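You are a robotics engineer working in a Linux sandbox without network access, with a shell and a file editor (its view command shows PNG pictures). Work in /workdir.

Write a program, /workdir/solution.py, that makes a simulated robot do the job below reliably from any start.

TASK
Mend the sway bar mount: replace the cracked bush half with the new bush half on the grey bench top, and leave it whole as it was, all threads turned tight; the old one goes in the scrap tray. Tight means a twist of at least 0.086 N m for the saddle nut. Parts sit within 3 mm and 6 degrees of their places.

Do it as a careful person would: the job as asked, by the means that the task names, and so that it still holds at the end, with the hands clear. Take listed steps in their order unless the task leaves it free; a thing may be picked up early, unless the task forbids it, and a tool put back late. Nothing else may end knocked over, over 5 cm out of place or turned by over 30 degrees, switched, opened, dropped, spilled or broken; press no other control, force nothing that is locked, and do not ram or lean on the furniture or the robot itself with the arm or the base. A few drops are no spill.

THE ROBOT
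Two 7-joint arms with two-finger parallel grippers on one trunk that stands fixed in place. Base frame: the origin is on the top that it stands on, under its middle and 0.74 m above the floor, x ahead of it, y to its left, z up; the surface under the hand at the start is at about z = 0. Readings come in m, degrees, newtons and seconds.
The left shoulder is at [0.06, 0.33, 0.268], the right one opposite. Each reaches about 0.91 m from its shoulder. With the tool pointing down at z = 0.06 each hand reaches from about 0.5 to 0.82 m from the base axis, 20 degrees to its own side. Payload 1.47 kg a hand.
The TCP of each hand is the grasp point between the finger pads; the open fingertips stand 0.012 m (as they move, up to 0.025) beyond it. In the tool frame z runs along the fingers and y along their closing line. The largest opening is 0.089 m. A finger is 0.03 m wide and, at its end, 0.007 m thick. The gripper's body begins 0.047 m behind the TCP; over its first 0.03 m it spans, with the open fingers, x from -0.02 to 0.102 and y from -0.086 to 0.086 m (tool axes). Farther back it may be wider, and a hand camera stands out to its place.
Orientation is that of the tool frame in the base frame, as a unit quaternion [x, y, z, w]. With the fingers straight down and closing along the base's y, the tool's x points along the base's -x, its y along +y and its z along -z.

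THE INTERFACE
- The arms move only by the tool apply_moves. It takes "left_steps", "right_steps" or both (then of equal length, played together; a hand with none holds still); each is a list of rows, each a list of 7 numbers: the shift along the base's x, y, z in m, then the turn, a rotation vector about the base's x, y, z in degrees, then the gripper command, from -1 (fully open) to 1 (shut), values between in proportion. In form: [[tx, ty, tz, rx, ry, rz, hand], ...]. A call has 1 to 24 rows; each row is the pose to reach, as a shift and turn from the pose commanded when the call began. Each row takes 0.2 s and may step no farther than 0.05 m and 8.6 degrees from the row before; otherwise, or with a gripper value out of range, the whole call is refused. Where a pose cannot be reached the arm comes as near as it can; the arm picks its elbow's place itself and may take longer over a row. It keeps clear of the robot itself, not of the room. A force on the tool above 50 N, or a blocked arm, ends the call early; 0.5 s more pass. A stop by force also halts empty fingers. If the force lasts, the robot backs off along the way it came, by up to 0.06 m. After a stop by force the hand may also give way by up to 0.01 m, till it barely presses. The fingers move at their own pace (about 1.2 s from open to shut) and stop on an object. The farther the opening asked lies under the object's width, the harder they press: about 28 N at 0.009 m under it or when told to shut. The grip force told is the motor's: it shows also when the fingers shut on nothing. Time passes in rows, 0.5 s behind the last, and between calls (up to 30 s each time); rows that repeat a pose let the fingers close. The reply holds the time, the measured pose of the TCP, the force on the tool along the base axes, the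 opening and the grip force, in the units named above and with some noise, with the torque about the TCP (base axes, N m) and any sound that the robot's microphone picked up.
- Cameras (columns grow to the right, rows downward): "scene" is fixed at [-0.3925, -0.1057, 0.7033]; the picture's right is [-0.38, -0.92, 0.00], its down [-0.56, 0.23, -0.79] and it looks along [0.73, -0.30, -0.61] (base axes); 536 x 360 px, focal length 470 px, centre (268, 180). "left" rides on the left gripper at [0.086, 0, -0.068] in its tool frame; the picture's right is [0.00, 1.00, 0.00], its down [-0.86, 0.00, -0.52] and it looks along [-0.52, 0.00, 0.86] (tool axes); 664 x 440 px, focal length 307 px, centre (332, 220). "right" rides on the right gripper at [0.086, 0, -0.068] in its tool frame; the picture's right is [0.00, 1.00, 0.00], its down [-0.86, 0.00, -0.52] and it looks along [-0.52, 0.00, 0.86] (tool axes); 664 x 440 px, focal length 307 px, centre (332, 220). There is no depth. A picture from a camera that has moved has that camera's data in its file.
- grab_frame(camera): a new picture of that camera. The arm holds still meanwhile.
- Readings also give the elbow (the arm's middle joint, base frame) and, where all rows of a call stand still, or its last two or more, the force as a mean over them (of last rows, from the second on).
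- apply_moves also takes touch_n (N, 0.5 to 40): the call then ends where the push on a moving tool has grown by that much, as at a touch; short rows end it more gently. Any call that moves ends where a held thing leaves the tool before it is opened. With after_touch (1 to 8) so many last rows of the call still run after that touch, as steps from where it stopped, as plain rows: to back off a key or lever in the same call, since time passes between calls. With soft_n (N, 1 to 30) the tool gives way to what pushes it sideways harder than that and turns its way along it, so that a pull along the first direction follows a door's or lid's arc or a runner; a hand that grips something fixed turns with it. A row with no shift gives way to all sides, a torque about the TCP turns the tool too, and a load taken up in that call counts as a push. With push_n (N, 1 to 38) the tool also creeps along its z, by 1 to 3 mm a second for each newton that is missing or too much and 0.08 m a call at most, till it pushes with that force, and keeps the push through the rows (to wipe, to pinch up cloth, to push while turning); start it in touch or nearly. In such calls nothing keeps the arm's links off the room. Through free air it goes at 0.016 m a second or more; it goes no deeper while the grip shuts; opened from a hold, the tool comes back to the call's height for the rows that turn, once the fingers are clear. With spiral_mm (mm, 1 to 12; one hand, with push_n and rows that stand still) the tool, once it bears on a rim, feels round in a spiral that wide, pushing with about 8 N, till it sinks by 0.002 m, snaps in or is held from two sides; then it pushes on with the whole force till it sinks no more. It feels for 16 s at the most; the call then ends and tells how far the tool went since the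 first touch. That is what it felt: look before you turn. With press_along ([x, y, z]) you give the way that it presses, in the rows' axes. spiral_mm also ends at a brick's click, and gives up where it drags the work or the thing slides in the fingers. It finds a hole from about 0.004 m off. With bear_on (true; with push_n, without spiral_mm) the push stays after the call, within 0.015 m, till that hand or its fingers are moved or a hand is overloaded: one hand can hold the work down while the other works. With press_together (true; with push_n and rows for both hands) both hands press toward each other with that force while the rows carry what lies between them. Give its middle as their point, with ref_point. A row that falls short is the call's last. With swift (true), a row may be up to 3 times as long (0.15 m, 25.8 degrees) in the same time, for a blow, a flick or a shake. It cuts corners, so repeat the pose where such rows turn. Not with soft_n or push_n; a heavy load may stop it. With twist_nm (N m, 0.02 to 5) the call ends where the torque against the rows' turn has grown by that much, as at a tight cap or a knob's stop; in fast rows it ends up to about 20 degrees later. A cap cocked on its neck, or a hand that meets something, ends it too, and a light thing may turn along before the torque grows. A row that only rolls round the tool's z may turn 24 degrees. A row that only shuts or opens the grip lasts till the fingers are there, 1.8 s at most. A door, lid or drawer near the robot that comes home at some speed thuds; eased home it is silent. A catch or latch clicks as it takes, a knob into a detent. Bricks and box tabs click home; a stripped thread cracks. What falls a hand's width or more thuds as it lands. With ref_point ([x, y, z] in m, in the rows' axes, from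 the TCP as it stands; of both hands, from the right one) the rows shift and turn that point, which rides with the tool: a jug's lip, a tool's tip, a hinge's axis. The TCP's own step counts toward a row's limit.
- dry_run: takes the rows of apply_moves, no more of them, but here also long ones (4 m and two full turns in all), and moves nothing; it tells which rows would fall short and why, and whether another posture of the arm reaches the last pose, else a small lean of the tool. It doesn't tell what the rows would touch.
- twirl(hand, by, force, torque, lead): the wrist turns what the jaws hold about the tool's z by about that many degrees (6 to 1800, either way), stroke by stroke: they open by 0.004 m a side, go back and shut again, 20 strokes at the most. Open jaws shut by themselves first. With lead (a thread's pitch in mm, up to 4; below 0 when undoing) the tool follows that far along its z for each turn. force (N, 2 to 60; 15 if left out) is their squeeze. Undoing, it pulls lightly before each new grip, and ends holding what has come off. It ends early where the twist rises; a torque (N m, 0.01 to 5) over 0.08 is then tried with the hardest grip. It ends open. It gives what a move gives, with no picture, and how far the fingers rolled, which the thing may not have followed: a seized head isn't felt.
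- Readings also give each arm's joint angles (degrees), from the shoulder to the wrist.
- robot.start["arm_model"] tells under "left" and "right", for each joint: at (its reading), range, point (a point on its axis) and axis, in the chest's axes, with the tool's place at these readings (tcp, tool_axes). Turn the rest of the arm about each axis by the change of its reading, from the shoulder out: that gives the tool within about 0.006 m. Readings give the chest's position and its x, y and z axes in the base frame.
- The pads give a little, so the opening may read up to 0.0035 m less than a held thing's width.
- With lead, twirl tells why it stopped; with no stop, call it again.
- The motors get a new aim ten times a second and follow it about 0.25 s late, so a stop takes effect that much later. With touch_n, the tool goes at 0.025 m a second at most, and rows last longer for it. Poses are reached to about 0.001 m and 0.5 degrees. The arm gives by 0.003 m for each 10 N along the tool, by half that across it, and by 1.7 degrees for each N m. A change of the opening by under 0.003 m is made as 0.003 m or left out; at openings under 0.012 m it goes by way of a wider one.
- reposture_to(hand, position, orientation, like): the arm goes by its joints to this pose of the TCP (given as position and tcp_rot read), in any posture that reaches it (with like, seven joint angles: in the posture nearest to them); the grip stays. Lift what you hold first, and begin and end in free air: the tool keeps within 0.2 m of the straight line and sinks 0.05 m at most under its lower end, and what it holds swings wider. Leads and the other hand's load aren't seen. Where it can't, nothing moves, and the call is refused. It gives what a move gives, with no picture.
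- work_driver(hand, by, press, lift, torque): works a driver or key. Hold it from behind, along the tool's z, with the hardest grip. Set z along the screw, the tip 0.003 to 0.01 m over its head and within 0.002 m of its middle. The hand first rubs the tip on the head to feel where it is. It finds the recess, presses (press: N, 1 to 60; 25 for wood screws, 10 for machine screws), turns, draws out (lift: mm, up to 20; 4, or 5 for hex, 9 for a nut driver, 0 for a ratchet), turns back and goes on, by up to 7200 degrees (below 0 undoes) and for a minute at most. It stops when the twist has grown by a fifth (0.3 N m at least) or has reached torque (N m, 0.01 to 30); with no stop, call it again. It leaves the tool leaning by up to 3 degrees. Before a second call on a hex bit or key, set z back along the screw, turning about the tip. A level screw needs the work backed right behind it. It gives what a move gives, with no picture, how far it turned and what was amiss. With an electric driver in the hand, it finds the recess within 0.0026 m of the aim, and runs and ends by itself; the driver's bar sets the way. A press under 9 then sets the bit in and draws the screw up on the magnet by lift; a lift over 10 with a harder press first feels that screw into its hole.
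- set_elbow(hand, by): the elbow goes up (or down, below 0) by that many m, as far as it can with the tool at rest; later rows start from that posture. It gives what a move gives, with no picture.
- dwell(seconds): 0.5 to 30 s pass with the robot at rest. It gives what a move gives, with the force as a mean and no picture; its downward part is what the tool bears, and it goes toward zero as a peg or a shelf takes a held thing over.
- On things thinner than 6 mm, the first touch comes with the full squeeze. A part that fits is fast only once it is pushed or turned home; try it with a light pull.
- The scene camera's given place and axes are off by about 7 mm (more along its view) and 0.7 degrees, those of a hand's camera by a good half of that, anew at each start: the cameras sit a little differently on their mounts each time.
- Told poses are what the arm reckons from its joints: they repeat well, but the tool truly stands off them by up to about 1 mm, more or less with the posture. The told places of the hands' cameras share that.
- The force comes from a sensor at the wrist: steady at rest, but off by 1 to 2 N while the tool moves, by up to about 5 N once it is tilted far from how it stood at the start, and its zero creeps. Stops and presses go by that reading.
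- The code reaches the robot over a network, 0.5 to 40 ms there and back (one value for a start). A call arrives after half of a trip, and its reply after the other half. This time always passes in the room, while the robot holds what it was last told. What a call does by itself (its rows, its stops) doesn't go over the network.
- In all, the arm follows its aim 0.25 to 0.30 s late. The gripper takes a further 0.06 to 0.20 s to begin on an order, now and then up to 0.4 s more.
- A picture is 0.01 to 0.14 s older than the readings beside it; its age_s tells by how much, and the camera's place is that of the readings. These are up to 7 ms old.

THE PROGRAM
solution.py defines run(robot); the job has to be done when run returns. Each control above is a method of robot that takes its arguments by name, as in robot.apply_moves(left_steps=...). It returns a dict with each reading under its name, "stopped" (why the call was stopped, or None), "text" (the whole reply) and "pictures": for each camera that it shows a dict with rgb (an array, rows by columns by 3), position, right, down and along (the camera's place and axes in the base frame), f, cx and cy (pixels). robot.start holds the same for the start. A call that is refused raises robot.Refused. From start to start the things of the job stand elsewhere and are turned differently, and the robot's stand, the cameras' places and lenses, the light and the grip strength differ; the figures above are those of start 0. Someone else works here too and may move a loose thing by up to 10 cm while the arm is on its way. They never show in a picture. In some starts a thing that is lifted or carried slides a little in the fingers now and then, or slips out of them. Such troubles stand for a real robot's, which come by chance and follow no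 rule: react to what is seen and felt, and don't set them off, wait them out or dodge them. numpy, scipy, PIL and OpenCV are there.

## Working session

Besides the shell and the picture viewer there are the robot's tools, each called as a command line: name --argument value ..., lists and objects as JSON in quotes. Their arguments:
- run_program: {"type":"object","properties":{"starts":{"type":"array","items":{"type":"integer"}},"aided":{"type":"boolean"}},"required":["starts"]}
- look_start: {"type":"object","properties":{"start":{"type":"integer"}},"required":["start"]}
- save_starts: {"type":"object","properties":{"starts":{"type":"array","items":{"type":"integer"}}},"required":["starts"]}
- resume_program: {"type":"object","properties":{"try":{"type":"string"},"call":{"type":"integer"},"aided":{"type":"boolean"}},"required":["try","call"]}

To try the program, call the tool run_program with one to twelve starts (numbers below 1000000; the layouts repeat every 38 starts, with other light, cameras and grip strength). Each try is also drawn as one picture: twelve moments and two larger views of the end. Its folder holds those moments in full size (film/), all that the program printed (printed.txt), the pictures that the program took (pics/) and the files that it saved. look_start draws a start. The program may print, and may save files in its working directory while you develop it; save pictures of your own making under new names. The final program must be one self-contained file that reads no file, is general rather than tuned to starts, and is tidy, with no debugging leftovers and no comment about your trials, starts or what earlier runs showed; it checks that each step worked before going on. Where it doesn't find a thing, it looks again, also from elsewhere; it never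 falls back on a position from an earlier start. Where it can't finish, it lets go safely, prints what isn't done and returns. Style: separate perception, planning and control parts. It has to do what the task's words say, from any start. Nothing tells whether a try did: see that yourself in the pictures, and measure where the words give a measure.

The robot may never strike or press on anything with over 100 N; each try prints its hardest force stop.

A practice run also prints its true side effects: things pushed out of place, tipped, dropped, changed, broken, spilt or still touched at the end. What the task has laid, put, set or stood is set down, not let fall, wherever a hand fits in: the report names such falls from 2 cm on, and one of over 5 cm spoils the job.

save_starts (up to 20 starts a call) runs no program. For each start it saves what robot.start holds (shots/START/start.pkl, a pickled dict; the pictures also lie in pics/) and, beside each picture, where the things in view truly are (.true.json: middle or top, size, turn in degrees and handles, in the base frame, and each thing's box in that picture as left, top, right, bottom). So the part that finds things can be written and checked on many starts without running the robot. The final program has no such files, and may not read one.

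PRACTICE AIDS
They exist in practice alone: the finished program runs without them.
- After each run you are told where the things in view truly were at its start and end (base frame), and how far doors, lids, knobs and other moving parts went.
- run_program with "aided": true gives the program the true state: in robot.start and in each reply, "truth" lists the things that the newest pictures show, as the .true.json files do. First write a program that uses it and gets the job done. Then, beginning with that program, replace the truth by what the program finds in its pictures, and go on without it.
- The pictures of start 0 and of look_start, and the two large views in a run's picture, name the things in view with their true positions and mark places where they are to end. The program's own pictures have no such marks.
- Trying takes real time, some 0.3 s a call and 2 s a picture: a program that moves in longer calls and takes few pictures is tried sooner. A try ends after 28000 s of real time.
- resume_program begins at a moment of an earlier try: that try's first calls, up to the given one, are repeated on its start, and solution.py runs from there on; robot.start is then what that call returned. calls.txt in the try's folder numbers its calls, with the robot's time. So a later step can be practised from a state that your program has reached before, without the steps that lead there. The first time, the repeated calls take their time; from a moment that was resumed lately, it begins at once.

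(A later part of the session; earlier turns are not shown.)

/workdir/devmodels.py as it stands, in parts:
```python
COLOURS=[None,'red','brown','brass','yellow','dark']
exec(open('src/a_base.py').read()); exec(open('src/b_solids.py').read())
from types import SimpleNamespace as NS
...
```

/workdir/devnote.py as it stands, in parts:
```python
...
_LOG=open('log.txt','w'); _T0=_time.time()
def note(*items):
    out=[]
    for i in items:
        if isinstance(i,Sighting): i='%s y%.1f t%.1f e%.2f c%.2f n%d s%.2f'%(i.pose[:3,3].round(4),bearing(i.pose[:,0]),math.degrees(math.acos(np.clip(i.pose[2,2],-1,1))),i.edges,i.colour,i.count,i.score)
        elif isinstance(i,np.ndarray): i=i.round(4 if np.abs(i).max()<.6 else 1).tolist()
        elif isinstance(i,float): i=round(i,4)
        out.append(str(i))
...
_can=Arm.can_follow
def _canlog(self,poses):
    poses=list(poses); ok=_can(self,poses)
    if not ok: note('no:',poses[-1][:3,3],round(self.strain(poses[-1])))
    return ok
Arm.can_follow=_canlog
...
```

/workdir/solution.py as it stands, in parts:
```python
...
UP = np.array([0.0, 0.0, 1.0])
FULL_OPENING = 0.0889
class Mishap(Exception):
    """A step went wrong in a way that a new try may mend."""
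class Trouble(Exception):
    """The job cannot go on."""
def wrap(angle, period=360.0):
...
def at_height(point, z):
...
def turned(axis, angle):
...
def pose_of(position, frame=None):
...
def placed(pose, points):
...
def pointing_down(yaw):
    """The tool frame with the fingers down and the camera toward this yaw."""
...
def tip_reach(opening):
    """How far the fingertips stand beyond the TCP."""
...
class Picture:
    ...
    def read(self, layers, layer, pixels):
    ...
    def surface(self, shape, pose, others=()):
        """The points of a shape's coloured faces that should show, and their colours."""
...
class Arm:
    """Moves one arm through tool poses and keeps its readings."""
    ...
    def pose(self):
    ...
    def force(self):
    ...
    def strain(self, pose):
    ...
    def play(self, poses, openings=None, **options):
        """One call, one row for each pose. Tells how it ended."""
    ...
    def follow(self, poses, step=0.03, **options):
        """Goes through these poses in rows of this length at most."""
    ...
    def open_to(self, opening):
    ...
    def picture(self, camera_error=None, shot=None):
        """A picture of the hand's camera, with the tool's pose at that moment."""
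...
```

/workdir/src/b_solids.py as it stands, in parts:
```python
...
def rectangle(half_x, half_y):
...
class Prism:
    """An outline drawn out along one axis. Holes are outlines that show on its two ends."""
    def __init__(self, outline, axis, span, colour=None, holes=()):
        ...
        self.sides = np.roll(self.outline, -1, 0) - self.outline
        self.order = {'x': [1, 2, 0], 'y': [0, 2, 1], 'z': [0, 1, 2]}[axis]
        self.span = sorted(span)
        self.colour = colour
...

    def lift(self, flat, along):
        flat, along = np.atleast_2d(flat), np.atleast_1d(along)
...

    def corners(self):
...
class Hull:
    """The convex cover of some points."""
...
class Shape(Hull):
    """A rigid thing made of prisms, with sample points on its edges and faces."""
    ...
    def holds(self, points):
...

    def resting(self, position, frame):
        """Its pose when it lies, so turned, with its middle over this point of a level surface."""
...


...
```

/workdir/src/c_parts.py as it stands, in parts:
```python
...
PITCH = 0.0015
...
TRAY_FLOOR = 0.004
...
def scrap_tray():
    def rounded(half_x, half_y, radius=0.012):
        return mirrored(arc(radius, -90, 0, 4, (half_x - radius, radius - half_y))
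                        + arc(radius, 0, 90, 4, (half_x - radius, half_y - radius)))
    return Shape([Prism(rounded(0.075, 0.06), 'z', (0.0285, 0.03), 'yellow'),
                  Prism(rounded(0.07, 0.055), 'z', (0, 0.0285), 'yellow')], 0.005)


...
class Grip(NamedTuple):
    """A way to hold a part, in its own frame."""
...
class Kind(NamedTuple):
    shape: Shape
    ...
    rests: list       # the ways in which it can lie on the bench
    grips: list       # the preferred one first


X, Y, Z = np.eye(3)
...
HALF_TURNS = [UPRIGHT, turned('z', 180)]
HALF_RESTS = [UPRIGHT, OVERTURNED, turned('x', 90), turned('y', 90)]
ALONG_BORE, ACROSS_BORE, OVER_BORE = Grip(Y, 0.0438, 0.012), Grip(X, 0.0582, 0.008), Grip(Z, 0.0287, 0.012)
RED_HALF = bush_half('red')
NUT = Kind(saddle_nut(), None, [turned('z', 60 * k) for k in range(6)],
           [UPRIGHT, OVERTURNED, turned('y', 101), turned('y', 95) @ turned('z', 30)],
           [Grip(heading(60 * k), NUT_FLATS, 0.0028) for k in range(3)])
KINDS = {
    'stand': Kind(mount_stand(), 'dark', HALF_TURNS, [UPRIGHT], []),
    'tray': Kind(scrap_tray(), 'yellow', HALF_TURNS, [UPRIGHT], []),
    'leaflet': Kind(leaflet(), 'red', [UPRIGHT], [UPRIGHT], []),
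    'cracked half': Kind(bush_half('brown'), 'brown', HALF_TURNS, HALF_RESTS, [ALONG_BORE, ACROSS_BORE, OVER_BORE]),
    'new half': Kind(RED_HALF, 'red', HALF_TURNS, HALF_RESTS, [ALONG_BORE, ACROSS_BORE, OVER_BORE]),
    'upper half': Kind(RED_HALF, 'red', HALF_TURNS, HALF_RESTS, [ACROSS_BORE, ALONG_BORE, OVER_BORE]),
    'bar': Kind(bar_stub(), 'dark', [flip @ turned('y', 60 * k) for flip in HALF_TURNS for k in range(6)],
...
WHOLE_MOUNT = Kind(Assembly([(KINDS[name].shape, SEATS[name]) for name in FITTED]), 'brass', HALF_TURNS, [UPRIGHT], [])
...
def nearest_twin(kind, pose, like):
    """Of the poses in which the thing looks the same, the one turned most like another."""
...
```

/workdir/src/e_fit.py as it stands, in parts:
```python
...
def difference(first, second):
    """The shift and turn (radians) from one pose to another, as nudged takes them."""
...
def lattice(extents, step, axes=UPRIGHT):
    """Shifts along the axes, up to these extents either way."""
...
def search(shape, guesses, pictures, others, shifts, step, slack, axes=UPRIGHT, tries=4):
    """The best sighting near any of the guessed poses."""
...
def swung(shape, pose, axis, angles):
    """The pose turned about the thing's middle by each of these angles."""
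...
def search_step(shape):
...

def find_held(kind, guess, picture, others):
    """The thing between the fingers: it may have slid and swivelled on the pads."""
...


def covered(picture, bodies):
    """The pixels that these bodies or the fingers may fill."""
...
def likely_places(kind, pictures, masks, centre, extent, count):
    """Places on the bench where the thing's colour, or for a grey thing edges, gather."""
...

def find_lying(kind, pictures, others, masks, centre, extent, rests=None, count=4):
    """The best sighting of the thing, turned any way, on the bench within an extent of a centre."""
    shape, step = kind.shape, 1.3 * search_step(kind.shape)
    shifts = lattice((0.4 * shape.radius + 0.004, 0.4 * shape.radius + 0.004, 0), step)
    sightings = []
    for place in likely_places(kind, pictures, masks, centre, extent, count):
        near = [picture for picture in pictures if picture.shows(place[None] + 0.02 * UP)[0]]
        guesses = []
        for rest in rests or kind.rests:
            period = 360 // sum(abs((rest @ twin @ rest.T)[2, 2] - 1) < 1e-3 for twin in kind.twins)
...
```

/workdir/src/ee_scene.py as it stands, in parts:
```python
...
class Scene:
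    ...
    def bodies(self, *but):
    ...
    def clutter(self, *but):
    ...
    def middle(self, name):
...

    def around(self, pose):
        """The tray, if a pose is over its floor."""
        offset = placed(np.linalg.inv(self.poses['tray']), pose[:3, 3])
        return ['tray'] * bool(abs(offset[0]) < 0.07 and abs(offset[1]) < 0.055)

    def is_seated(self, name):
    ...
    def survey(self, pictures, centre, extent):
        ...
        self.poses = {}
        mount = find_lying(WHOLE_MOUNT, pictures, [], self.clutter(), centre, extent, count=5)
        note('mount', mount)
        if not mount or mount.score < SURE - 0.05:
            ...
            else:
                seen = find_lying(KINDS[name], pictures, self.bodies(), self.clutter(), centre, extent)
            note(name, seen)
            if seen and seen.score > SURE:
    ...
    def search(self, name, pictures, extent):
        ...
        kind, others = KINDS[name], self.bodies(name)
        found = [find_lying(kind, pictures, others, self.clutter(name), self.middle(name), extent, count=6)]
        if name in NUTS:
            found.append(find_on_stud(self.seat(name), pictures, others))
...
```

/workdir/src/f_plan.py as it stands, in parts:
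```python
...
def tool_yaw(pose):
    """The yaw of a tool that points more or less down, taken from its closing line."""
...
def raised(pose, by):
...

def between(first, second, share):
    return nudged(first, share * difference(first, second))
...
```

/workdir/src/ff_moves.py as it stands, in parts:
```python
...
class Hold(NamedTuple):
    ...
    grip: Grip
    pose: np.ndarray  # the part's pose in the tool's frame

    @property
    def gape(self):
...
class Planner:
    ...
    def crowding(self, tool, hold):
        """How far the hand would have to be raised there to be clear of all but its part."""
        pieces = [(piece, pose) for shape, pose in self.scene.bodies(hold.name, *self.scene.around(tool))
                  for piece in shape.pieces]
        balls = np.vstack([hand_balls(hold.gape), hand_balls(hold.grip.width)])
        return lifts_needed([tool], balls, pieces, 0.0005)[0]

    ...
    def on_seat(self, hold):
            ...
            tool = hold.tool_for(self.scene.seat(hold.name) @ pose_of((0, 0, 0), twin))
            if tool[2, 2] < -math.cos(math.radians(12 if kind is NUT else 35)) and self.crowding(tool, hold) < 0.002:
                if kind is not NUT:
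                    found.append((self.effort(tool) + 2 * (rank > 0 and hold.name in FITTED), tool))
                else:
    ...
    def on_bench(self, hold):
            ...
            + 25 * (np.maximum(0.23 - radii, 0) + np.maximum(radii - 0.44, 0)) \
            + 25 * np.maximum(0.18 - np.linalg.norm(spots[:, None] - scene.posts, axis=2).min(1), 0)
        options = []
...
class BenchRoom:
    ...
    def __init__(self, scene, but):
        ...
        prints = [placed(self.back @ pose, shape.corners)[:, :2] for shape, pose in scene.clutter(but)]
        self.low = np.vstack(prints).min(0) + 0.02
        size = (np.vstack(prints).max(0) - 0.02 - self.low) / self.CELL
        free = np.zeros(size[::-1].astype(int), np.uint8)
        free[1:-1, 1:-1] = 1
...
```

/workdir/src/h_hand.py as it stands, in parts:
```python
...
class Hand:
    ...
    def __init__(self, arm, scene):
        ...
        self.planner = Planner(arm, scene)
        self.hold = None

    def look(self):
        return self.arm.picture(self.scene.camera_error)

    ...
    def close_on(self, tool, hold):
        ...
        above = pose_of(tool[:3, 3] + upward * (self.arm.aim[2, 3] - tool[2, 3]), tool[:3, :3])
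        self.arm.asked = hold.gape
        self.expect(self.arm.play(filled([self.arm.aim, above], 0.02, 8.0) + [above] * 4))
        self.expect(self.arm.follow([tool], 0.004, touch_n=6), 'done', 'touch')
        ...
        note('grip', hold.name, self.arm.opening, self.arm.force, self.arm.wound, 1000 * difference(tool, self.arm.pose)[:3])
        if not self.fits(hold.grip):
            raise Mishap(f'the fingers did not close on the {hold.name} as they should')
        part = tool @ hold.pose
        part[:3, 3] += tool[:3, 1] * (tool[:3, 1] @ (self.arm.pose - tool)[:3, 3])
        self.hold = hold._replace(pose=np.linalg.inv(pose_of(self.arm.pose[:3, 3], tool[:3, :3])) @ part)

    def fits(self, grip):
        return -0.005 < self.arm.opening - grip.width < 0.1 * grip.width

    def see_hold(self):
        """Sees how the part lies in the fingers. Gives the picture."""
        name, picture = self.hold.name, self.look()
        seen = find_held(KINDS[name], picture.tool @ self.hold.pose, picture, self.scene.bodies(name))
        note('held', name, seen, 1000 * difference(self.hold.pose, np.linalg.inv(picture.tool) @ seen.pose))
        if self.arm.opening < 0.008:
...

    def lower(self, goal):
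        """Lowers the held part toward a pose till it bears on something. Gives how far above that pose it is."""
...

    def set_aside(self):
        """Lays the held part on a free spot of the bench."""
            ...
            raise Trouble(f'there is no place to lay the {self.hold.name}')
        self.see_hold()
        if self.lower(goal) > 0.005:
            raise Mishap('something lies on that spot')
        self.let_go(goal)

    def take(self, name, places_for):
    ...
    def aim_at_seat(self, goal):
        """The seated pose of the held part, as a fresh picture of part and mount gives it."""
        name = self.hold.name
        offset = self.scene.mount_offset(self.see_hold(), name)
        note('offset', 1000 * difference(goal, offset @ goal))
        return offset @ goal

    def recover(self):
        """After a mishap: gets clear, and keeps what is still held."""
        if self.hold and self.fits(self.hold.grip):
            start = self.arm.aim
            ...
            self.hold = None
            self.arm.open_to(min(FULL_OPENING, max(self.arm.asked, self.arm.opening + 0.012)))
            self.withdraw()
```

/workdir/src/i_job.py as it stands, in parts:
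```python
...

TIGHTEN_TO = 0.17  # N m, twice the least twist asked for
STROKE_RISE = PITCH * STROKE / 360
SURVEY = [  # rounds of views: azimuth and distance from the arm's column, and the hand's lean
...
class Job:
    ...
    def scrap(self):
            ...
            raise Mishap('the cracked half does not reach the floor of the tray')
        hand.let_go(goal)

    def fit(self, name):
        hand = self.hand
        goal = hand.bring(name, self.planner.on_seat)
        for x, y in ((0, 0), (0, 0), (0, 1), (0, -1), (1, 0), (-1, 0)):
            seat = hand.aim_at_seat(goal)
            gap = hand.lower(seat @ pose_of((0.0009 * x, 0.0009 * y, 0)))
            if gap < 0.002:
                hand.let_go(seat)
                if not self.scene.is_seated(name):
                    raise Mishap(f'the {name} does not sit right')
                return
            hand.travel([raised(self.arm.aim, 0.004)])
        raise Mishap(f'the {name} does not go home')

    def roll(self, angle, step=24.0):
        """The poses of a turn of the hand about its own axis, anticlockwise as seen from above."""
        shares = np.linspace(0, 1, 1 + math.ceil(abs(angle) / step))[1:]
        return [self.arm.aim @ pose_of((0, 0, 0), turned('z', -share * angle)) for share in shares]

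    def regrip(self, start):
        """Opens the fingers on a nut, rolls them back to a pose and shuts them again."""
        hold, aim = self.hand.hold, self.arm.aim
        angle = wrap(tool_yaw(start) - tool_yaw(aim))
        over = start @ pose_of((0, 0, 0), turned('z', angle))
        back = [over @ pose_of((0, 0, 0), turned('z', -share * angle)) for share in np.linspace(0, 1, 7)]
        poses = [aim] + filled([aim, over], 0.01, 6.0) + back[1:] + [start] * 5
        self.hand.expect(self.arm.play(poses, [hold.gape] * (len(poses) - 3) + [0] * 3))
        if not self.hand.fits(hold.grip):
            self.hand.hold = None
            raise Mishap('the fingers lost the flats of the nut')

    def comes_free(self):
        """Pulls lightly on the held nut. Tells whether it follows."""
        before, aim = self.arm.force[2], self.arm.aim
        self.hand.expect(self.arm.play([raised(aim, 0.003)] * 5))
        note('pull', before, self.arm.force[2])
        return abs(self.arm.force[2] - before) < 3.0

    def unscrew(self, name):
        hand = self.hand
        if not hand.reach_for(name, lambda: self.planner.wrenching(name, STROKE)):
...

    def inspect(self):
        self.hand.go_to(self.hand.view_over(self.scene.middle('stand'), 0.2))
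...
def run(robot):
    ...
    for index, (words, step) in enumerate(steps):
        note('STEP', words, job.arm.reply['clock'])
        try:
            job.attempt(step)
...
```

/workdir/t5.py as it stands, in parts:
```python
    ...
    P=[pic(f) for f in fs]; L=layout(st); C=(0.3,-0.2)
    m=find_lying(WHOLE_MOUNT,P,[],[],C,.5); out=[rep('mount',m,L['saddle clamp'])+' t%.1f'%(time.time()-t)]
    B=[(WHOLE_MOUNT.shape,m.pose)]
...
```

View /tmp/v.png

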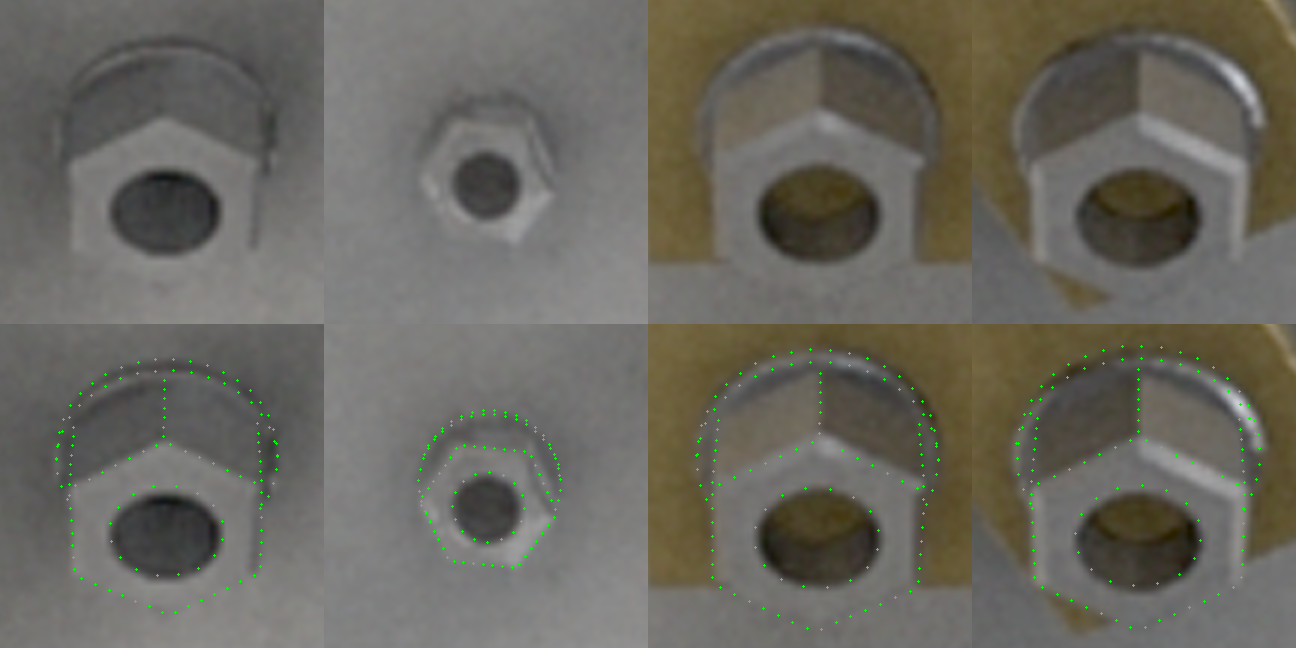

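```bash
cd /workdir && python3 - <<'E'
import re
def sub(p,a,b,n=1):
    s=open(p).read()
    assert a in s,(p,a)
    open(p,'w').write(s.replace(a,b))
p='src/b_solids.py'
sub(p,'''        self.order = {'x': [1, 2, 0], 'y': [0, 2, 1], 'z': [0, 1, 2]}[axis]
''','''        self.axis, self.order = axis, {'x': [1, 2, 0], 'y': [0, 2, 1], 'z': [0, 1, 2]}[axis]
''')
sub(p,'''    def lift(self, flat, along):''','''    def scaled(self, factors):
        factors = factors[self.order]
        return Prism(self.outline * factors[:2], self.axis, np.multiply(self.span, factors[2]), self.colour)

    def lift(self, flat, along):''')
sub(p,'''    def resting(self''','''    def squashed(self, axis, factor):
        return Shape([prism.scaled(1 + (factor - 1) * np.abs(axis)) for prism in self.prisms], 0.003)

    def resting(self''')
p='src/c_parts.py'
sub(p,'''    def rounded(half_x''','''    """It is seen by its outer outline alone, but is hollow to the hand."""
    def rounded(half_x''')
sub(p,'''    return Shape([Prism(rounded(0.075, 0.06), 'z', (0.0285, 0.03), 'yellow'),
                  Prism(rounded(0.07, 0.055), 'z', (0, 0.0285), 'yellow')], 0.005)
''','''    tray = Shape([Prism(rounded(0.075, 0.06), 'z', (0.0285, 0.03), 'yellow'),
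                  Prism(rounded(0.07, 0.055), 'z', (0, 0.0285), 'yellow')], 0.005)
    tray.prisms = [Prism(rectangle(0.065, 0.05), 'z', (0, TRAY_FLOOR - 0.001))]
    for side in (-1, 1):
        tray.prisms.append(Prism(np.add(rectangle(0.002, 0.05), (side * 0.068, 0)), 'z', (0, 0.03)))
        tray.prisms.append(Prism(np.add(rectangle(0.065, 0.002), (0, side * 0.053)), 'z', (0, 0.03)))
    tray.pieces = [Hull(prism.corners()) for prism in tray.prisms]
    return tray
''')
sub(p,'''    grips: list       # the preferred one first
''','''    grips: list       # the preferred one first
    squash: float = 1.0  # the share of its width that may be left in a grip
''')
sub(p,'''ALONG_BORE, ACROSS_BORE, OVER_BORE = Grip(Y, 0.0438, 0.012), Grip(X, 0.0582, 0.008), Grip(Z, 0.0287, 0.012)
''','''ALONG_BORE, ACROSS_BORE, OVER_BORE = Grip(Y, 0.0438, 0.012), Grip(X, 0.0582, 0.008), Grip(Z, 0.0287, 0.012)
BY_THE_RIMS = Grip(X, 0.0582, -0.006)
''')
sub(p,"HALF_RESTS, [ALONG_BORE, ACROSS_BORE, OVER_BORE]),\n    'new half': Kind(RED_HALF, 'red', HALF_TURNS, HALF_RESTS, [ALONG_BORE, ACROSS_BORE, OVER_BORE]),","HALF_RESTS, [ALONG_BORE, BY_THE_RIMS, OVER_BORE], 0.7),\n    'new half': Kind(RED_HALF, 'red', HALF_TURNS, HALF_RESTS, [BY_THE_RIMS, ALONG_BORE, OVER_BORE], 0.7),")
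sub(p,"[ACROSS_BORE, ALONG_BORE, OVER_BORE]),","[ACROSS_BORE, ALONG_BORE, OVER_BORE], 0.7),")

p='src/e_fit.py'
s=open(p).read()
a=s.index('def find_held('); b=s.index('def covered(')
s=s[:a]+'''def find_held(shape, guess, picture, others):
    """The thing between the fingers, where it may have slid and swivelled.

    One picture does not tell a small thing's depth and tilt, so those are left as they are thought to be.
    """
    axes, step = picture.tool[:3, :3], search_step(shape)
    firm = search(shape, [guess], [picture], others, lattice((0.003, 0, 0), step, axes), step,
                  np.array([0.002, 5e-4, 2e-4, 0.01, 0.01, 0.02]), axes)
    if shape.radius < 0.02:
        angles, extents, slack = (0, -15, 15, -30, 30), (0.012, 0, 0), [0.003, 5e-4, 2e-4, 0.01, 0.01, 0.02]
    else:
        angles, extents, slack = range(-35, 36, 5), (0.012, 0, 0.012), [0.006, 5e-4, 0.004, 0.02, 0.2, 0.02]
    slid = search(shape, swung(shape, guess, axes[:, 1], angles), [picture], others, lattice(extents, step, axes),
                  step, np.array(slack), axes, 3)
    return slid if slid.score > firm.score + (0.12 if shape.radius < 0.02 else 0.03) else firm


'''+s[b:]
s=s.replace('''def find_lying(kind, pictures, others, masks, centre, extent, rests=None, count=4):
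    """The best sighting of the thing, turned any way, on the bench within an extent of a centre."""
    shape, step = kind.shape, 1.3 * search_step(kind.shape)
    shifts = lattice((0.4 * shape.radius + 0.004, 0.4 * shape.radius + 0.004, 0), step)
    sightings = []
    for place in likely_places(kind, pictures, masks, centre, extent, count):
''','''def find_lying(kind, pictures, others, places):
    """The best sighting of the thing, turned any way, near one of these places on a level surface."""
    shape, step = kind.shape, 1.3 * search_step(kind.shape)
    shifts = lattice((0.4 * shape.radius + 0.004, 0.4 * shape.radius + 0.004, 0), step)
    sightings = []
    for place in places:
''').replace("rests or kind.rests","kind.rests")
open(p,'w').write(s)

p='src/ee_scene.py'
sub(p,'''    def around(self, pose):
        """The tray, if a pose is over its floor."""
        offset = placed(np.linalg.inv(self.poses['tray']), pose[:3, 3])
        return ['tray'] * bool(abs(offset[0]) < 0.07 and abs(offset[1]) < 0.055)
''','''    def is_over_tray(self, point):
        offset = placed(np.linalg.inv(self.poses['tray']), point)
        return abs(offset[0]) < 0.065 and abs(offset[1]) < 0.05
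''')
sub(p,'''        mount = find_lying(WHOLE_MOUNT, pictures, [], self.clutter(), centre, extent, count=5)
''','''        mount = find_lying(WHOLE_MOUNT, pictures, [], likely_places(WHOLE_MOUNT, pictures, [], centre, extent, 5))
''')
sub(p,'''                seen = find_lying(KINDS[name], pictures, self.bodies(), self.clutter(), centre, extent)
''','''                places = likely_places(KINDS[name], pictures, self.clutter(), centre, extent, 4)
                seen = find_lying(KINDS[name], pictures, self.bodies(), places)
''')
sub(p,'''        found = [find_lying(kind, pictures, others, self.clutter(name), self.middle(name), extent, count=6)]
''','''        places = likely_places(kind, pictures, self.clutter(name, 'tray'), self.middle(name), extent, 6)
        if name != 'tray':
            places = [place + TRAY_FLOOR * UP * self.is_over_tray(place) for place in places]
        found = [find_lying(kind, pictures, others, places)]
''')

p='src/ff_moves.py'
sub(p,'''    pose: np.ndarray  # the part's pose in the tool's frame
''','''    pose: np.ndarray  # the part's pose in the tool's frame
    squash: float = 1.0  # the share of its width that is left
''')
sub(p,'''        pieces = [(piece, pose) for shape, pose in self.scene.bodies(hold.name, *self.scene.around(tool))
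                  for piece in shape.pieces]
        balls = np.vstack([hand_balls(hold.gape), hand_balls(hold.grip.width)])
''','''        pieces = [(piece, pose) for shape, pose in self.scene.bodies(hold.name) for piece in shape.pieces]
        balls = np.vstack([hand_balls(width) for width in (hold.gape, hold.grip.width, hold.grip.width * hold.squash)])
''')
sub(p,'''            if tool[2, 2] < -math.cos(math.radians(12 if kind is NUT else 35)) and self.crowding(tool, hold) < 0.002:
                if kind is not NUT:
''','''            upright = tool[2, 2] < -math.cos(math.radians(12 if kind is NUT else 35))
            lift = max(0, self.crowding(tool, hold))
            if upright and (lift < 0.002 or hold.grip is BY_THE_RIMS and lift < 0.018):
                tool = raised(tool, lift)
                if hold.name == 'new half' and hold.grip is not BY_THE_RIMS:
                    continue
                if kind is not NUT:
''')
sub(p,"np.maximum(0.18 - np.linalg.norm(spots[:, None] - scene.posts, axis=2).min(1), 0)","np.maximum(0.22 - np.linalg.norm(spots[:, None] - scene.posts, axis=2).min(1), 0)")
sub(p,'''        self.low = np.vstack(prints).min(0) + 0.02
        size = (np.vstack(prints).max(0) - 0.02 - self.low) / self.CELL
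''','''        known = np.vstack(prints + [[(-0.42, 0), (0.42, 0)]])
        self.low = known.min(0) + 0.04
        size = (known.max(0) - 0.02 - self.low) / self.CELL
''')

p='src/h_hand.py'
sub(p,'''        self.hold = None

    def look''','''        self.hold = None
        self.gape = FULL_OPENING

    def look''')
sub(p,"        self.arm.asked = hold.gape\n","        self.arm.asked = self.gape = hold.gape\n")
sub(p,"        if not self.fits(hold.grip):\n","        if not self.fits(hold):\n")
sub(p,'''        self.hold = hold._replace(pose=np.linalg.inv(pose_of(self.arm.pose[:3, 3], tool[:3, :3])) @ part)

    def fits(self, grip):
        return -0.005 < self.arm.opening - grip.width < 0.1 * grip.width
''','''        self.hold = hold._replace(pose=np.linalg.inv(pose_of(self.arm.pose[:3, 3], tool[:3, :3])) @ part)
        if KINDS[hold.name].squash < 1 and self.arm.opening < hold.grip.width - 0.004:
            self.hold = self.hold._replace(squash=self.arm.opening / hold.grip.width)

    def fits(self, hold):
        """Whether the fingers stand as they should on this part."""
        return hold.grip.width * KINDS[hold.name].squash - 0.004 < self.arm.opening < 1.12 * hold.grip.width
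''')
sub(p,'''        seen = find_held(KINDS[name], picture.tool @ self.hold.pose, picture, self.scene.bodies(name))
''','''        shape = KINDS[name].shape
        if self.hold.squash < 1:
            shape = shape.squashed(self.hold.grip.axis, self.arm.opening / self.hold.grip.width)
        seen = find_held(shape, picture.tool @ self.hold.pose, picture, self.scene.bodies(name))
''')
s=open(p).read()
a=s.index('    def lower('); b=s.index('    def set_aside(')
s=s[:a]+'''    def feel_down(self, tool, beyond, touch=4.0):
        """Lowers the hand onto a pose, and a little beyond, till it touches. Gives how far above the pose it is."""
        above = raised(tool, max(self.arm.aim[2, 3] - tool[2, 3], 0))
        self.expect(self.arm.play(filled([self.arm.aim, above], 0.01, 4.0) + [above]))
        outcome = self.expect(self.arm.follow([raised(tool, -beyond)], 0.002, touch_n=touch), 'done', 'touch')
        note('down', outcome, 1000 * difference(tool, self.arm.pose)[:3], self.arm.force)
        return self.arm.pose[2, 3] - tool[2, 3]

    def lower(self, goal):
        """Lowers the held part toward a pose till it bears on something. Gives how far above that pose it is."""
        gap = self.feel_down(self.hold.tool_for(goal), 0.012)
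        if gap < -0.011:
            raise Mishap(f'the {self.hold.name} meets nothing')
        return gap

    def let_go(self, pose):
        """Opens the fingers on a part that rests at about this pose, and gets clear."""
        self.scene.poses[self.hold.name] = pose
        self.hold = None
        self.arm.open_to(self.gape)
        self.withdraw()

'''+s[b:]
s=s.replace('''        self.see_hold()
        if self.lower(goal) > 0.005:
            raise Mishap('something lies on that spot')
        self.let_go(goal)
''','''        name = self.hold.name
        self.see_hold()
        if self.lower(goal) > 0.008:
            raise Mishap('something lies on that spot')
        self.let_go(goal)
        self.locate(name)
''')
s=s.replace('''        if self.hold and self.fits(self.hold.grip):''','''        if self.hold and self.fits(self.hold):''')
s=s.replace("self.arm.open_to(min(FULL_OPENING, max(self.arm.asked, self.arm.opening + 0.012)))","self.arm.open_to(max(self.gape, self.arm.asked))")
open(p,'w').write(s)

p='src/i_job.py'
s=open(p).read()
s=s.replace('''        hand.let_go(goal)

    def fit''','''        hand.let_go(goal)
        hand.locate('cracked half')
        if not self.scene.is_over_tray(self.scene.middle('cracked half')):
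            raise Mishap('the cracked half is not in the tray')

    def fit''')
a=s.index('    def fit('); b=s.index('    def inspect(')
s=s[:a]+'''    def fit(self, name):
        hand = self.hand
        goal = hand.bring(name, self.planner.on_seat)
        goal = nearest_twin(KINDS[name], self.scene.seat(name), goal)
        for x, y in PECKS:
            seat = hand.aim_at_seat(goal)
            target = seat @ pose_of((x, y, 0))
            if self.sink_in(target) if hand.hold.grip is BY_THE_RIMS else self.lay_in(target):
                hand.locate(name)
                if not self.scene.is_seated(name):
                    raise Mishap(f'the {name} does not sit right')
                return
            hand.travel([raised(self.arm.aim, 0.004)])
        hand.set_aside()
        raise Mishap(f'the {name} does not go home')

    def lay_in(self, seat):
        """Lowers the held part onto its seat and lets go if it gets there."""
        if self.hand.lower(seat) > (0.002 if self.hand.hold.squash == 1 else 0.012):
            return False
        self.hand.let_go(seat)
        return True

    def sink_in(self, seat):
        """Lowers the half into its seat as far as the fingers can go, lets it spring open there and presses it home."""
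        hand = self.hand
        tool = hand.hold.tool_for(seat)
        tool = raised(tool, self.planner.crowding(tool, hand.hold))
        if hand.feel_down(tool, 0.0) > 0.002:
            return False
        hand.let_go(seat)
        self.arm.open_to(RIMS_APART)
        on_rims = pose_of(seat[:3, 3] + tip_reach(RIMS_APART) * UP, pointing_down(tool_yaw(tool)))
        if hand.feel_down(on_rims, 0.008, 12.0) > 0.002:
            raise Mishap('the new half stands proud of its seat')
        hand.withdraw()
        self.arm.open_to(FULL_OPENING)
        return True

    def regrip(self, start):
        """The poses and openings that let a nut go, roll the hand back to a pose and grip again."""
        aim = self.arm.aim
        angle = wrap(tool_yaw(start) - tool_yaw(aim))
        over = rolled(start, -angle)
        poses = [aim] + filled([aim, over], 0.01, 6.0) + rolling(over, angle) + [start] * 2
        return poses, [self.hand.gape] * (len(poses) - 1) + [0]

    def work_nut(self, poses, openings=None, **options):
        outcome = self.hand.expect(self.arm.play(poses, openings, **options), 'done', 'twist')
        hold = self.hand.hold
        self.scene.poses[hold.name] = self.arm.aim @ hold.pose
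        if not self.hand.fits(hold):
            raise Mishap(f'the fingers lost the flats of the {hold.name}')
        return outcome

    def stroke(self, start, angle):
        """Takes a new grip at a pose and turns the nut by an angle, anticlockwise as seen from above."""
        poses, openings = self.regrip(start)
        turn = rolling(start, angle)
        turn.append(raised(turn[-1], PITCH * angle / 360))
        self.work_nut(poses + turn, openings + [0] * len(turn))

    def comes_free(self):
        """Pulls lightly on the held nut. Tells whether it follows."""
        before, aim = self.arm.force[2], self.arm.aim
        self.hand.expect(self.arm.play([raised(aim, 0.003)] * 3))
        note('pull', before, self.arm.force[2])
        if abs(self.arm.force[2] - before) < 4.0:
            return True
        self.hand.expect(self.arm.play([aim]))
        return False

    def unscrew(self, name):
        hand = self.hand
        if not hand.reach_for(name, lambda: self.planner.wrenching(name, STROKE)):
            hand.take_posture('plain' if self.arm.posture == 'tucked' else 'tucked')
            raise Mishap(f'the {name} is out of reach')
        start = self.arm.aim
        for _ in range(24):
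            self.stroke(start, STROKE)
            start = raised(start, STROKE_RISE)
            if (self.scene.poses[name] - self.scene.seat(name))[2, 3] > THREAD_LENGTH - 0.0015 and self.comes_free():
                return
        raise Mishap(f'the {name} does not come off')

    def start_thread(self, name):
        """Sets a nut on its stud and turns it till it holds. Gives how far above its seat it then is."""
        hand, arm = self.hand, self.arm
        seat = hand.aim_at_seat(hand.bring(name, self.planner.on_seat))
        rise = hand.lower(seat)
        if abs(rise - THREAD_LENGTH) < 0.004:
            start = raised(arm.aim, -0.0008)
            turn = sweep(start, seat[:3, 3], -STROKE, 8.0, -STROKE_RISE)
            hand.expect(arm.play([start] + turn + turn[-1:]))
            if not self.comes_free():
                self.scene.poses[name] = raised(seat, THREAD_LENGTH - STROKE_RISE)
                return tool_yaw(start)
        hand.recover()
        hand.set_aside()
        raise Mishap(f'the {name} did not take the thread')

    def screw_on(self, name):
        hand, arm = self.hand, self.arm
        yaw = self.start_thread(name)
        nut = self.scene.poses[name]
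        axis, rise, grip = at_height(nut[:3, 3], self.scene.seat(name)[2, 3]), THREAD_LENGTH - STROKE_RISE, hand.hold.grip
        upright = pose_of(axis + (NUT.shape.middle[2] - grip.depth + tip_reach(grip.width)) * UP, pointing_down(yaw))
        while rise > 0.002:
            self.stroke(raised(upright, rise), -STROKE)
            note('stroke', rise * 1000, arm.twist, arm.force)
            rise -= STROKE_RISE
        for _ in range(12):
            self.work_nut(*self.regrip(raised(upright, rise)))
            rest = arm.twist
            outcome = self.work_nut(rolling(arm.aim, -STROKE, 8.0), twist_nm=0.06)
            note('stroke', outcome, rise * 1000, rest, arm.twist, arm.force)
            if outcome == 'twist':
                break
            rise = max(rise - STROKE_RISE, 0)
        if wrap(tool_yaw(arm.aim) - yaw) < 25 - STROKE:
            self.work_nut(*self.regrip(rolled(arm.aim, 60)))
        twists = [0, 0]
        while min(twists[-2:]) < TIGHTEN_TO and len(twists) < 24:
            self.work_nut([rolled(arm.aim, -1.2)] * 2)
            twists.append(arm.twist - rest)
        note('twists', np.array(twists))
        hand.let_go(pose_of(axis, self.scene.poses[name][:3, :3]))
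        hand.locate(name)
        if min(twists[-2:]) < TIGHTEN_TO or not self.scene.is_seated(name):
            raise Trouble(f'the {name} is not tight')

'''+s[b:]
s=s.replace('''TIGHTEN_TO = 0.17  # N m, twice the least twist asked for
''','''TIGHTEN_TO = 0.15  # N m, well over the least twist asked for
THREAD_LENGTH = 0.008
RIMS_APART = 0.041  # the opening at which the fingertips stand on both rims of a bush half
PECKS = 0.0009 * np.array([(0, 0), (0, 0), (0, 1), (0, -1), (1, 0), (-1, 0)])  # shifts to try when a part does not go in
''')
open(p,'w').write(s)
sub('src/f_plan.py','''def between(first''','''def rolled(tool, angle):
    """A tool pose turned about the tool's own axis, anticlockwise as seen from above."""
    return tool @ pose_of((0, 0, 0), turned('z', -angle))


def rolling(tool, angle, step=23.0):
    return [rolled(tool, part) for part in np.linspace(0, angle, 1 + math.ceil(abs(angle) / step))[1:]]


def between(first''')
sub('src/f_plan.py','def rolling(tool, angle, step=23.0)','def rolling(tool, angle, step=24.0)')
sub('src/f_plan.py','1 + math.ceil(abs(angle) / step))[1:]]\n\n\ndef between','1 + math.ceil(abs(angle) / step - 1e-6))[1:]]\n\n\ndef between')
sub('src/i_job.py',"        note('STEP', words, job.arm.reply['clock'])\n","        note('STEP', words, job.arm.reply['clock'], job, index)\n")
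sub('devnote.py',"def note(*items):\n    out=[]\n","""def note(*items):
    out=[]
    if items[0]=='STEP':
        import pickle; job,index=items[-2:]; items=items[:-2]+(index,)
        pickle.dump(dict(poses=job.scene.poses,seats=job.scene.seats,err=job.scene.camera_error,posture=job.arm.posture,mounts=job.arm.camera_mounts,aim=job.arm.aim,asked=job.arm.asked,clock=job.arm.reply['clock']),open(f'state{index}.pkl','wb'))
""")
sub('devnote.py',"""    poses=list(poses); ok=_can(self,poses)
    if not ok: note('no:',poses[-1][:3,3],round(self.strain(poses[-1])))
""","""    poses=list(poses); box=[]; robot=self.robot
    class Spy:
        Refused=robot.Refused
        def dry_run(s,**k):
            try: r=robot.dry_run(**k)
            except robot.Refused as e: box.append('REFUSED '+str(e)); raise
            box.append(r['text']); return r
    self.robot=Spy()
    try: ok=_can(self,poses)
    finally: self.robot=robot
    if not ok: note('no:',poses[-1][:3,3],round(self.strain(poses[-1])),box[0][:260].replace('\\n',' '))
""")
E
cat > resume.py <<'E'
"""resume.py RUN STEP : builds solution.py that goes on from that step; prints the call number"""
import sys,glob,pickle,os,re
d=glob.glob(f'runs/{sys.argv[1]}*')[0]; k=int(sys.argv[2]); st=pickle.load(open(f'{d}/state{k}.pkl','rb'))
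calls=[(int(l.split()[0]),float(l.split()[1]),l.split()[3]) for l in open(d+'/calls.txt')]
c=[n for n,t,w in calls if t<=st['clock']+.051 and w!='grab_frame' and w!='dry_run'][-1]
open('/tmp/res.py','w').write(f'''
_steps=Job.steps
def _resumed(job):
    import pickle; st=pickle.loads({pickle.dumps(st)!r})
    job.scene.poses,job.scene.seats,job.scene.camera_error=st['poses'],st['seats'],st['err']
    job.arm.posture,job.arm.camera_mounts,job.arm.aim,job.arm.asked=st['posture'],st['mounts'],st['aim'],st['asked']
    return [(w,(f if {k}<=i<{sys.argv[3] if len(sys.argv)>3 else 99} else (lambda:None))) for i,(w,f) in enumerate(_steps(job))]
Job.steps=_resumed
_init=Arm.__init__
def _arm_init(self,robot,side):
    if 'arm_model' not in robot.start:
        robot.start['arm_model']={{'right':{{'point':[[.06,-.33,0]]}},'left':{{'point':[[.06,.33,0]]}}}}; robot.start.setdefault('chest position',[0,0,.268])
    _init(self,robot,side)
Arm.__init__=_arm_init
''')
os.system('./build.sh devnote.py /tmp/res.py'); print(os.path.basename(d),'call',c)
E
./build.sh devnote.py; sed -i 's/find_lying(WHOLE_MOUNT,P,\[\],\[\],C,.5)/find_lying(WHOLE_MOUNT,P,[],likely_places(WHOLE_MOUNT,P,[],C,.5,5))/' t5.py; python3 -c "
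from dev import *
print('ok')"
```

```text
1859 lines
ok
```

run_program --starts '[0,27,15]'

```text
start 0: the program ran to its end; ended at 577 s after 350 calls; force stops 0; side effects: none; picture: runs/020_start0/film.png
truly, at the start (base frame, m): bush half middle [0.204, -0.476, 0.014], turned 85.0 degrees; bar stub middle [0.212, -0.255, 0.048], turned -45.0 degrees; bush half middle [0.212, -0.255, 0.063], turned -45.0 degrees; saddle clamp middle [0.212, -0.255, 0.066], turned -45.0 degrees; saddle nut middle [0.165, -0.208, 0.061], turned -45.0 degrees; saddle nut middle [0.259, -0.301, 0.061], turned -45.0 degrees; cracked bush half middle [0.212, -0.255, 0.034], turned -45.0 degrees; tray top [0.422, -0.352, 0.004], turned 152.0 degrees; leaflet middle [0.404, -0.029, 0.133], turned -42.0 degrees; scrap tray middle [0.422, -0.352, 0.015], turned 152.0 degrees
truly, at the end (base frame, m): 
MISHAP the bar does not sit right
MISHAP the bar does not sit right
MISHAP the bar does not sit right
MISHAP the bar does not sit right
MISHAP the bar does not sit right
MISHAP the bar does not sit right
MISHAP the bar does not sit right
MISHAP the bar does not sit right
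Stopped: the bar does not sit right. Not done: fit the bar; fit the upper half; fit the clamp; tighten the first nut; tighten the second nut; check the mount.

start 27: the program ran to its end; ended at 64 s after 87 calls; force stops 0; side effects: none; picture: runs/020_start27/film.png
truly, at the start (base frame, m): bush half middle [0.109, -0.007, 0.014], turned -107.0 degrees; bar stub middle [0.17, 0.17, 0.048], turned -90.0 degrees; bush half middle [0.17, 0.17, 0.063], turned -90.0 degrees; saddle clamp middle [0.17, 0.17, 0.066], turned -90.0 degrees; saddle nut middle [0.17, 0.236, 0.061], turned -90.0 degrees; saddle nut middle [0.17, 0.104, 0.061], turned -90.0 degrees; tray top [0.236, -0.177, 0.004], turned -73.0 degrees; leaflet middle [0.464, 0.248, 0.133], turned -79.0 degrees; scrap tray middle [0.236, -0.177, 0.015], turned -73.0 degrees
truly, at the end (base frame, m): bush half middle [0.109, -0.007, 0.014], turned -107.0 degrees; bar stub middle [0.17, 0.17, 0.048], turned -90.0 degrees; bush half middle [0.17, 0.17, 0.063], turned -90.0 degrees; saddle clamp middle [0.17, 0.17, 0.066], turned -90.0 degrees; saddle nut middle [0.17, 0.236, 0.061], turned -90.0 degrees; saddle nut middle [0.17, 0.104, 0.061], turned -90.0 degrees; leaflet middle [0.464, 0.248, 0.133], turned -79.0 degrees; scrap tray middle [0.236, -0.177, 0.015], turned -73.0 degrees
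MISHAP a move ended as short
MISHAP the mount does not show well enough
MISHAP the mount does not show well enough
MISHAP the mount does not show well enough
MISHAP the mount does not show well enough
MISHAP the mount does not show well enough
MISHAP the mount does not show well enough
MISHAP the mount does not show well enough
Stopped: the mount does not show well enough. Not done: measure the mount; take the first nut off; take the second nut off; take the clamp off; take the upper half off; take the bar off; lay the cracked half in the tray; fit the new half; fit the bar; fit the upper half; fit the clamp; tighten the first nut; tighten the second nut; check the mount.

start 15: the program ran to its end; ended at 442 s after 235 calls; force stops 0; side effects: none; picture: runs/020_start15/film.png
truly, at the start (base frame, m): bush half middle [0.193, -0.396, 0.014], turned 58.0 degrees; bar stub middle [0.212, -0.255, 0.048], turned -45.0 degrees; bush half middle [0.212, -0.255, 0.063], turned -45.0 degrees; saddle clamp middle [0.212, -0.255, 0.066], turned -45.0 degrees; saddle nut middle [0.165, -0.208, 0.061], turned -45.0 degrees; saddle nut middle [0.259, -0.301, 0.061], turned -45.0 degrees; cracked bush half middle [0.212, -0.255, 0.034], turned -45.0 degrees; tray top [0.376, -0.437, 0.004], turned -61.0 degrees; leaflet middle [0.344, -0.101, 0.133], turned -51.0 degrees; scrap tray middle [0.376, -0.437, 0.015], turned -61.0 degrees
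truly, at the end (base frame, m): 
MISHAP a move ended as blocked
MISHAP the new half does not sit right
Stopped: the new half is out of reach. Not done: fit the new half; fit the bar; fit the upper half; fit the clamp; tighten the first nut; tighten the second nut; check the mount.
```

```bash
cd /workdir; sed -n '/STEP take the first/,$p' runs/020_start0/log.txt | grep -v '^pic' | cut -c1-170 | head -90 | tail -62
```

```text
down touch [1.0, -0.5, 0.4] [-0.2, -0.1, 0.4]
upper half [ 3.032e-01 -1.653e-01 -1.000e-04] y60.0 t180.0 e0.75 c0.99 n178 s0.83
STEP take the bar off 311.9 6
bar [ 0.2121 -0.2549  0.0482] y-44.9 t2.7 e0.81 c1.00 n174 s0.87
grip bar 0.0608 [-0.4, -0.0, 0.9] -10.6538 [0.0876, 0.2926, 0.4713]
held bar [ 0.3471 -0.5236  0.0317] y-99.4 t0.4 e0.83 c1.00 n181 s0.88 [-0.0, -0.3, 0.2, -6.7, -0.6, -8.1]
down touch [-0.4542, 0.5066, 0.2862] [-0.1, 0.5, -2.7]
bar [ 0.3463 -0.5241  0.0228] y-100.3 t0.1 e0.81 c1.00 n185 s0.87
STEP lay the cracked half in the tray 335.4 7
cracked half [ 0.2121 -0.2555  0.0489] y-44.6 t0.1 e0.87 c1.00 n143 s0.91
grip cracked half 0.044 [-0.05, 0.14, 0.21] -10.6849 [0.3951, 0.1299, -0.3056]
held cracked half [ 0.4161 -0.3516  0.0684] y-60.2 t0.5 e0.82 c0.95 n144 s0.86 [-0.2, -0.0, 0.0, 0.1, -0.3, 1.6]
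tray [ 4.236e-01 -3.521e-01 -1.000e-04] y150.2 t0.0 e0.55 c0.97 n93 s0.69
down touch [-0.1661, 0.1871, 0.5634] [0.1, 0.1, 0.5]
cracked half [ 0.4162 -0.3519  0.0327] y-60.2 t0.0 e0.82 c0.87 n175 s0.83
STEP fit the new half 360.5 8
new half [ 0.2041 -0.4766  0.0286] y84.9 t0.0 e0.87 c1.00 n186 s0.91
new half [ 0.2043 -0.4769  0.0285] y85.0 t0.0 e0.87 c1.00 n186 s0.92
grip new half 0.0409 [0.2, 0.4, 2.7] -79.5621 [0.8, -0.2, 1.7]
held new half [ 0.2125 -0.2549  0.1029] y-44.6 t0.0 e0.79 c0.89 n124 s0.83 [-0.5, 0.0, -0.1, 0.5, 1.1, -3.5]
stand [ 2.123e-01 -2.552e-01  2.000e-04] y-44.9 t0.0 e0.64 c0.98 n390 s0.75
offset [-0.1835, -0.1839, -0.0291, 0.3859, 0.2117, 0.3066]
down done [0.5634, 0.428, -0.3413] [0.2, 0.0, -0.3]
down done [0.8, 0.9, -6.1] [-0.7, 1.6, 7.1]
new half [ 0.2124 -0.2547  0.0489] y-43.9 t0.0 e0.81 c1.00 n178 s0.87
STEP fit the bar 401.3 9
bar [ 0.3466 -0.5244  0.0228] y-100.2 t3.0 e0.79 c1.00 n195 s0.86
grip bar 0.0608 [0.0, 0.1, 2.2] -5.8103 [0.8, 0.5, 0.8]
held bar [ 0.2118 -0.2543  0.093 ] y-44.2 t3.2 e0.83 c1.00 n181 s0.88 [-0.5, -0.3, 0.1, -3.3, 55.7, -14.3]
stand [ 0.212  -0.2548  0.0003] y-44.8 t0.1 e0.77 c0.89 n291 s0.81
offset [-0.5, 0.2, 0.0, -0.7, -0.1, 1.0]
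down touch [0.0, 0.7, -0.3] [-0.3, 0.2, -3.4]
bar [ 0.2122 -0.2546  0.0482] y-44.4 t6.4 e0.78 c0.98 n176 s0.85
MISHAP the bar does not sit right
bar [ 0.212  -0.2544  0.0481] y-44.5 t6.7 e0.76 c0.98 n177 s0.83
grip bar 0.0613 [0.1, -0.1, 0.9] -10.8513 [0.0, -0.6, 1.1]
held bar [ 0.2124 -0.2546  0.0932] y-44.7 t0.4 e0.81 c0.99 n170 s0.87 [-0.4, -0.3, 0.2, -5.7, 1.4, -10.3]
stand [ 0.2119 -0.2547  0.0003] y-44.9 t0.1 e0.78 c0.84 n316 s0.80
offset [-0.6, 0.3, 0.1, -0.8, -0.4, 0.4]
down touch [-0.2231, -0.1712, 0.5319] [0.0, 0.0, -4.3]
bar [ 0.2122 -0.2544  0.0483] y-44.7 t6.9 e0.76 c0.95 n171 s0.82
MISHAP the bar does not sit right
bar [ 0.2124 -0.2543  0.0481] y-44.5 t7.2 e0.71 c0.97 n175 s0.79
grip bar 0.0608 [-0.3, -0.1, 1.1] -10.8835 [0.24, -0.1392, 0.4545]
held bar [ 0.212  -0.2549  0.092 ] y-43.9 t0.9 e0.81 c0.99 n164 s0.87 [-0.7, -0.3, 0.2, -8.7, 1.4, -12.6]
stand [ 0.2125 -0.2552  0.0004] y-44.9 t0.1 e0.78 c0.85 n324 s0.80
offset [0.1, -0.1, 0.1, -1.0, -0.7, 0.2]
down touch [-0.2127, 0.3303, 0.5314] [-0.4, 0.3, -3.6]
bar [ 0.2127 -0.2536  0.0484] y-44.7 t7.0 e0.76 c0.95 n171 s0.82
MISHAP the bar does not sit right
bar [ 0.2131 -0.2538  0.0482] y-44.6 t6.8 e0.73 c0.98 n177 s0.81
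grip bar 0.0608 [-0.2, -0.2, 1.2] -11.1604 [0.276, -0.3313, 0.4204]
held bar [ 0.2122 -0.2544  0.0914] y-44.1 t0.9 e0.80 c0.99 n163 s0.86 [-1.0, -0.2, 1.0, -11.5, 11.0, -12.1]
stand [ 0.2124 -0.2553  0.0004] y-44.9 t0.1 e0.74 c0.85 n324 s0.78
offset [-0.1, -0.3, 0.1, -0.8, -0.7, 0.2]
down touch [-0.0, -0.2, 1.0] [-0.3, 0.3, -4.0]
bar [ 0.2122 -0.2541  0.0484] y-44.6 t6.8 e0.78 c0.95 n167 s0.84
MISHAP the bar does not sit right
bar [ 0.2125 -0.2546  0.0482] y-44.5 t5.9 e0.70 c0.97 n178 s0.79
grip bar 0.0608 [-0.2, 0.1, 1.6] -11.0026 [0.8, 0.2, 0.6]
held bar [ 0.2127 -0.2542  0.0926] y-44.4 t0.8 e0.80 c0.99 n163 s0.86 [-0.8, -0.3, 0.1, -7.5, 1.6, -10.7]
stand [ 2.121e-01 -2.546e-01  2.000e-04] y-44.9 t0.1 e0.78 c0.84 n318 s0.80
```

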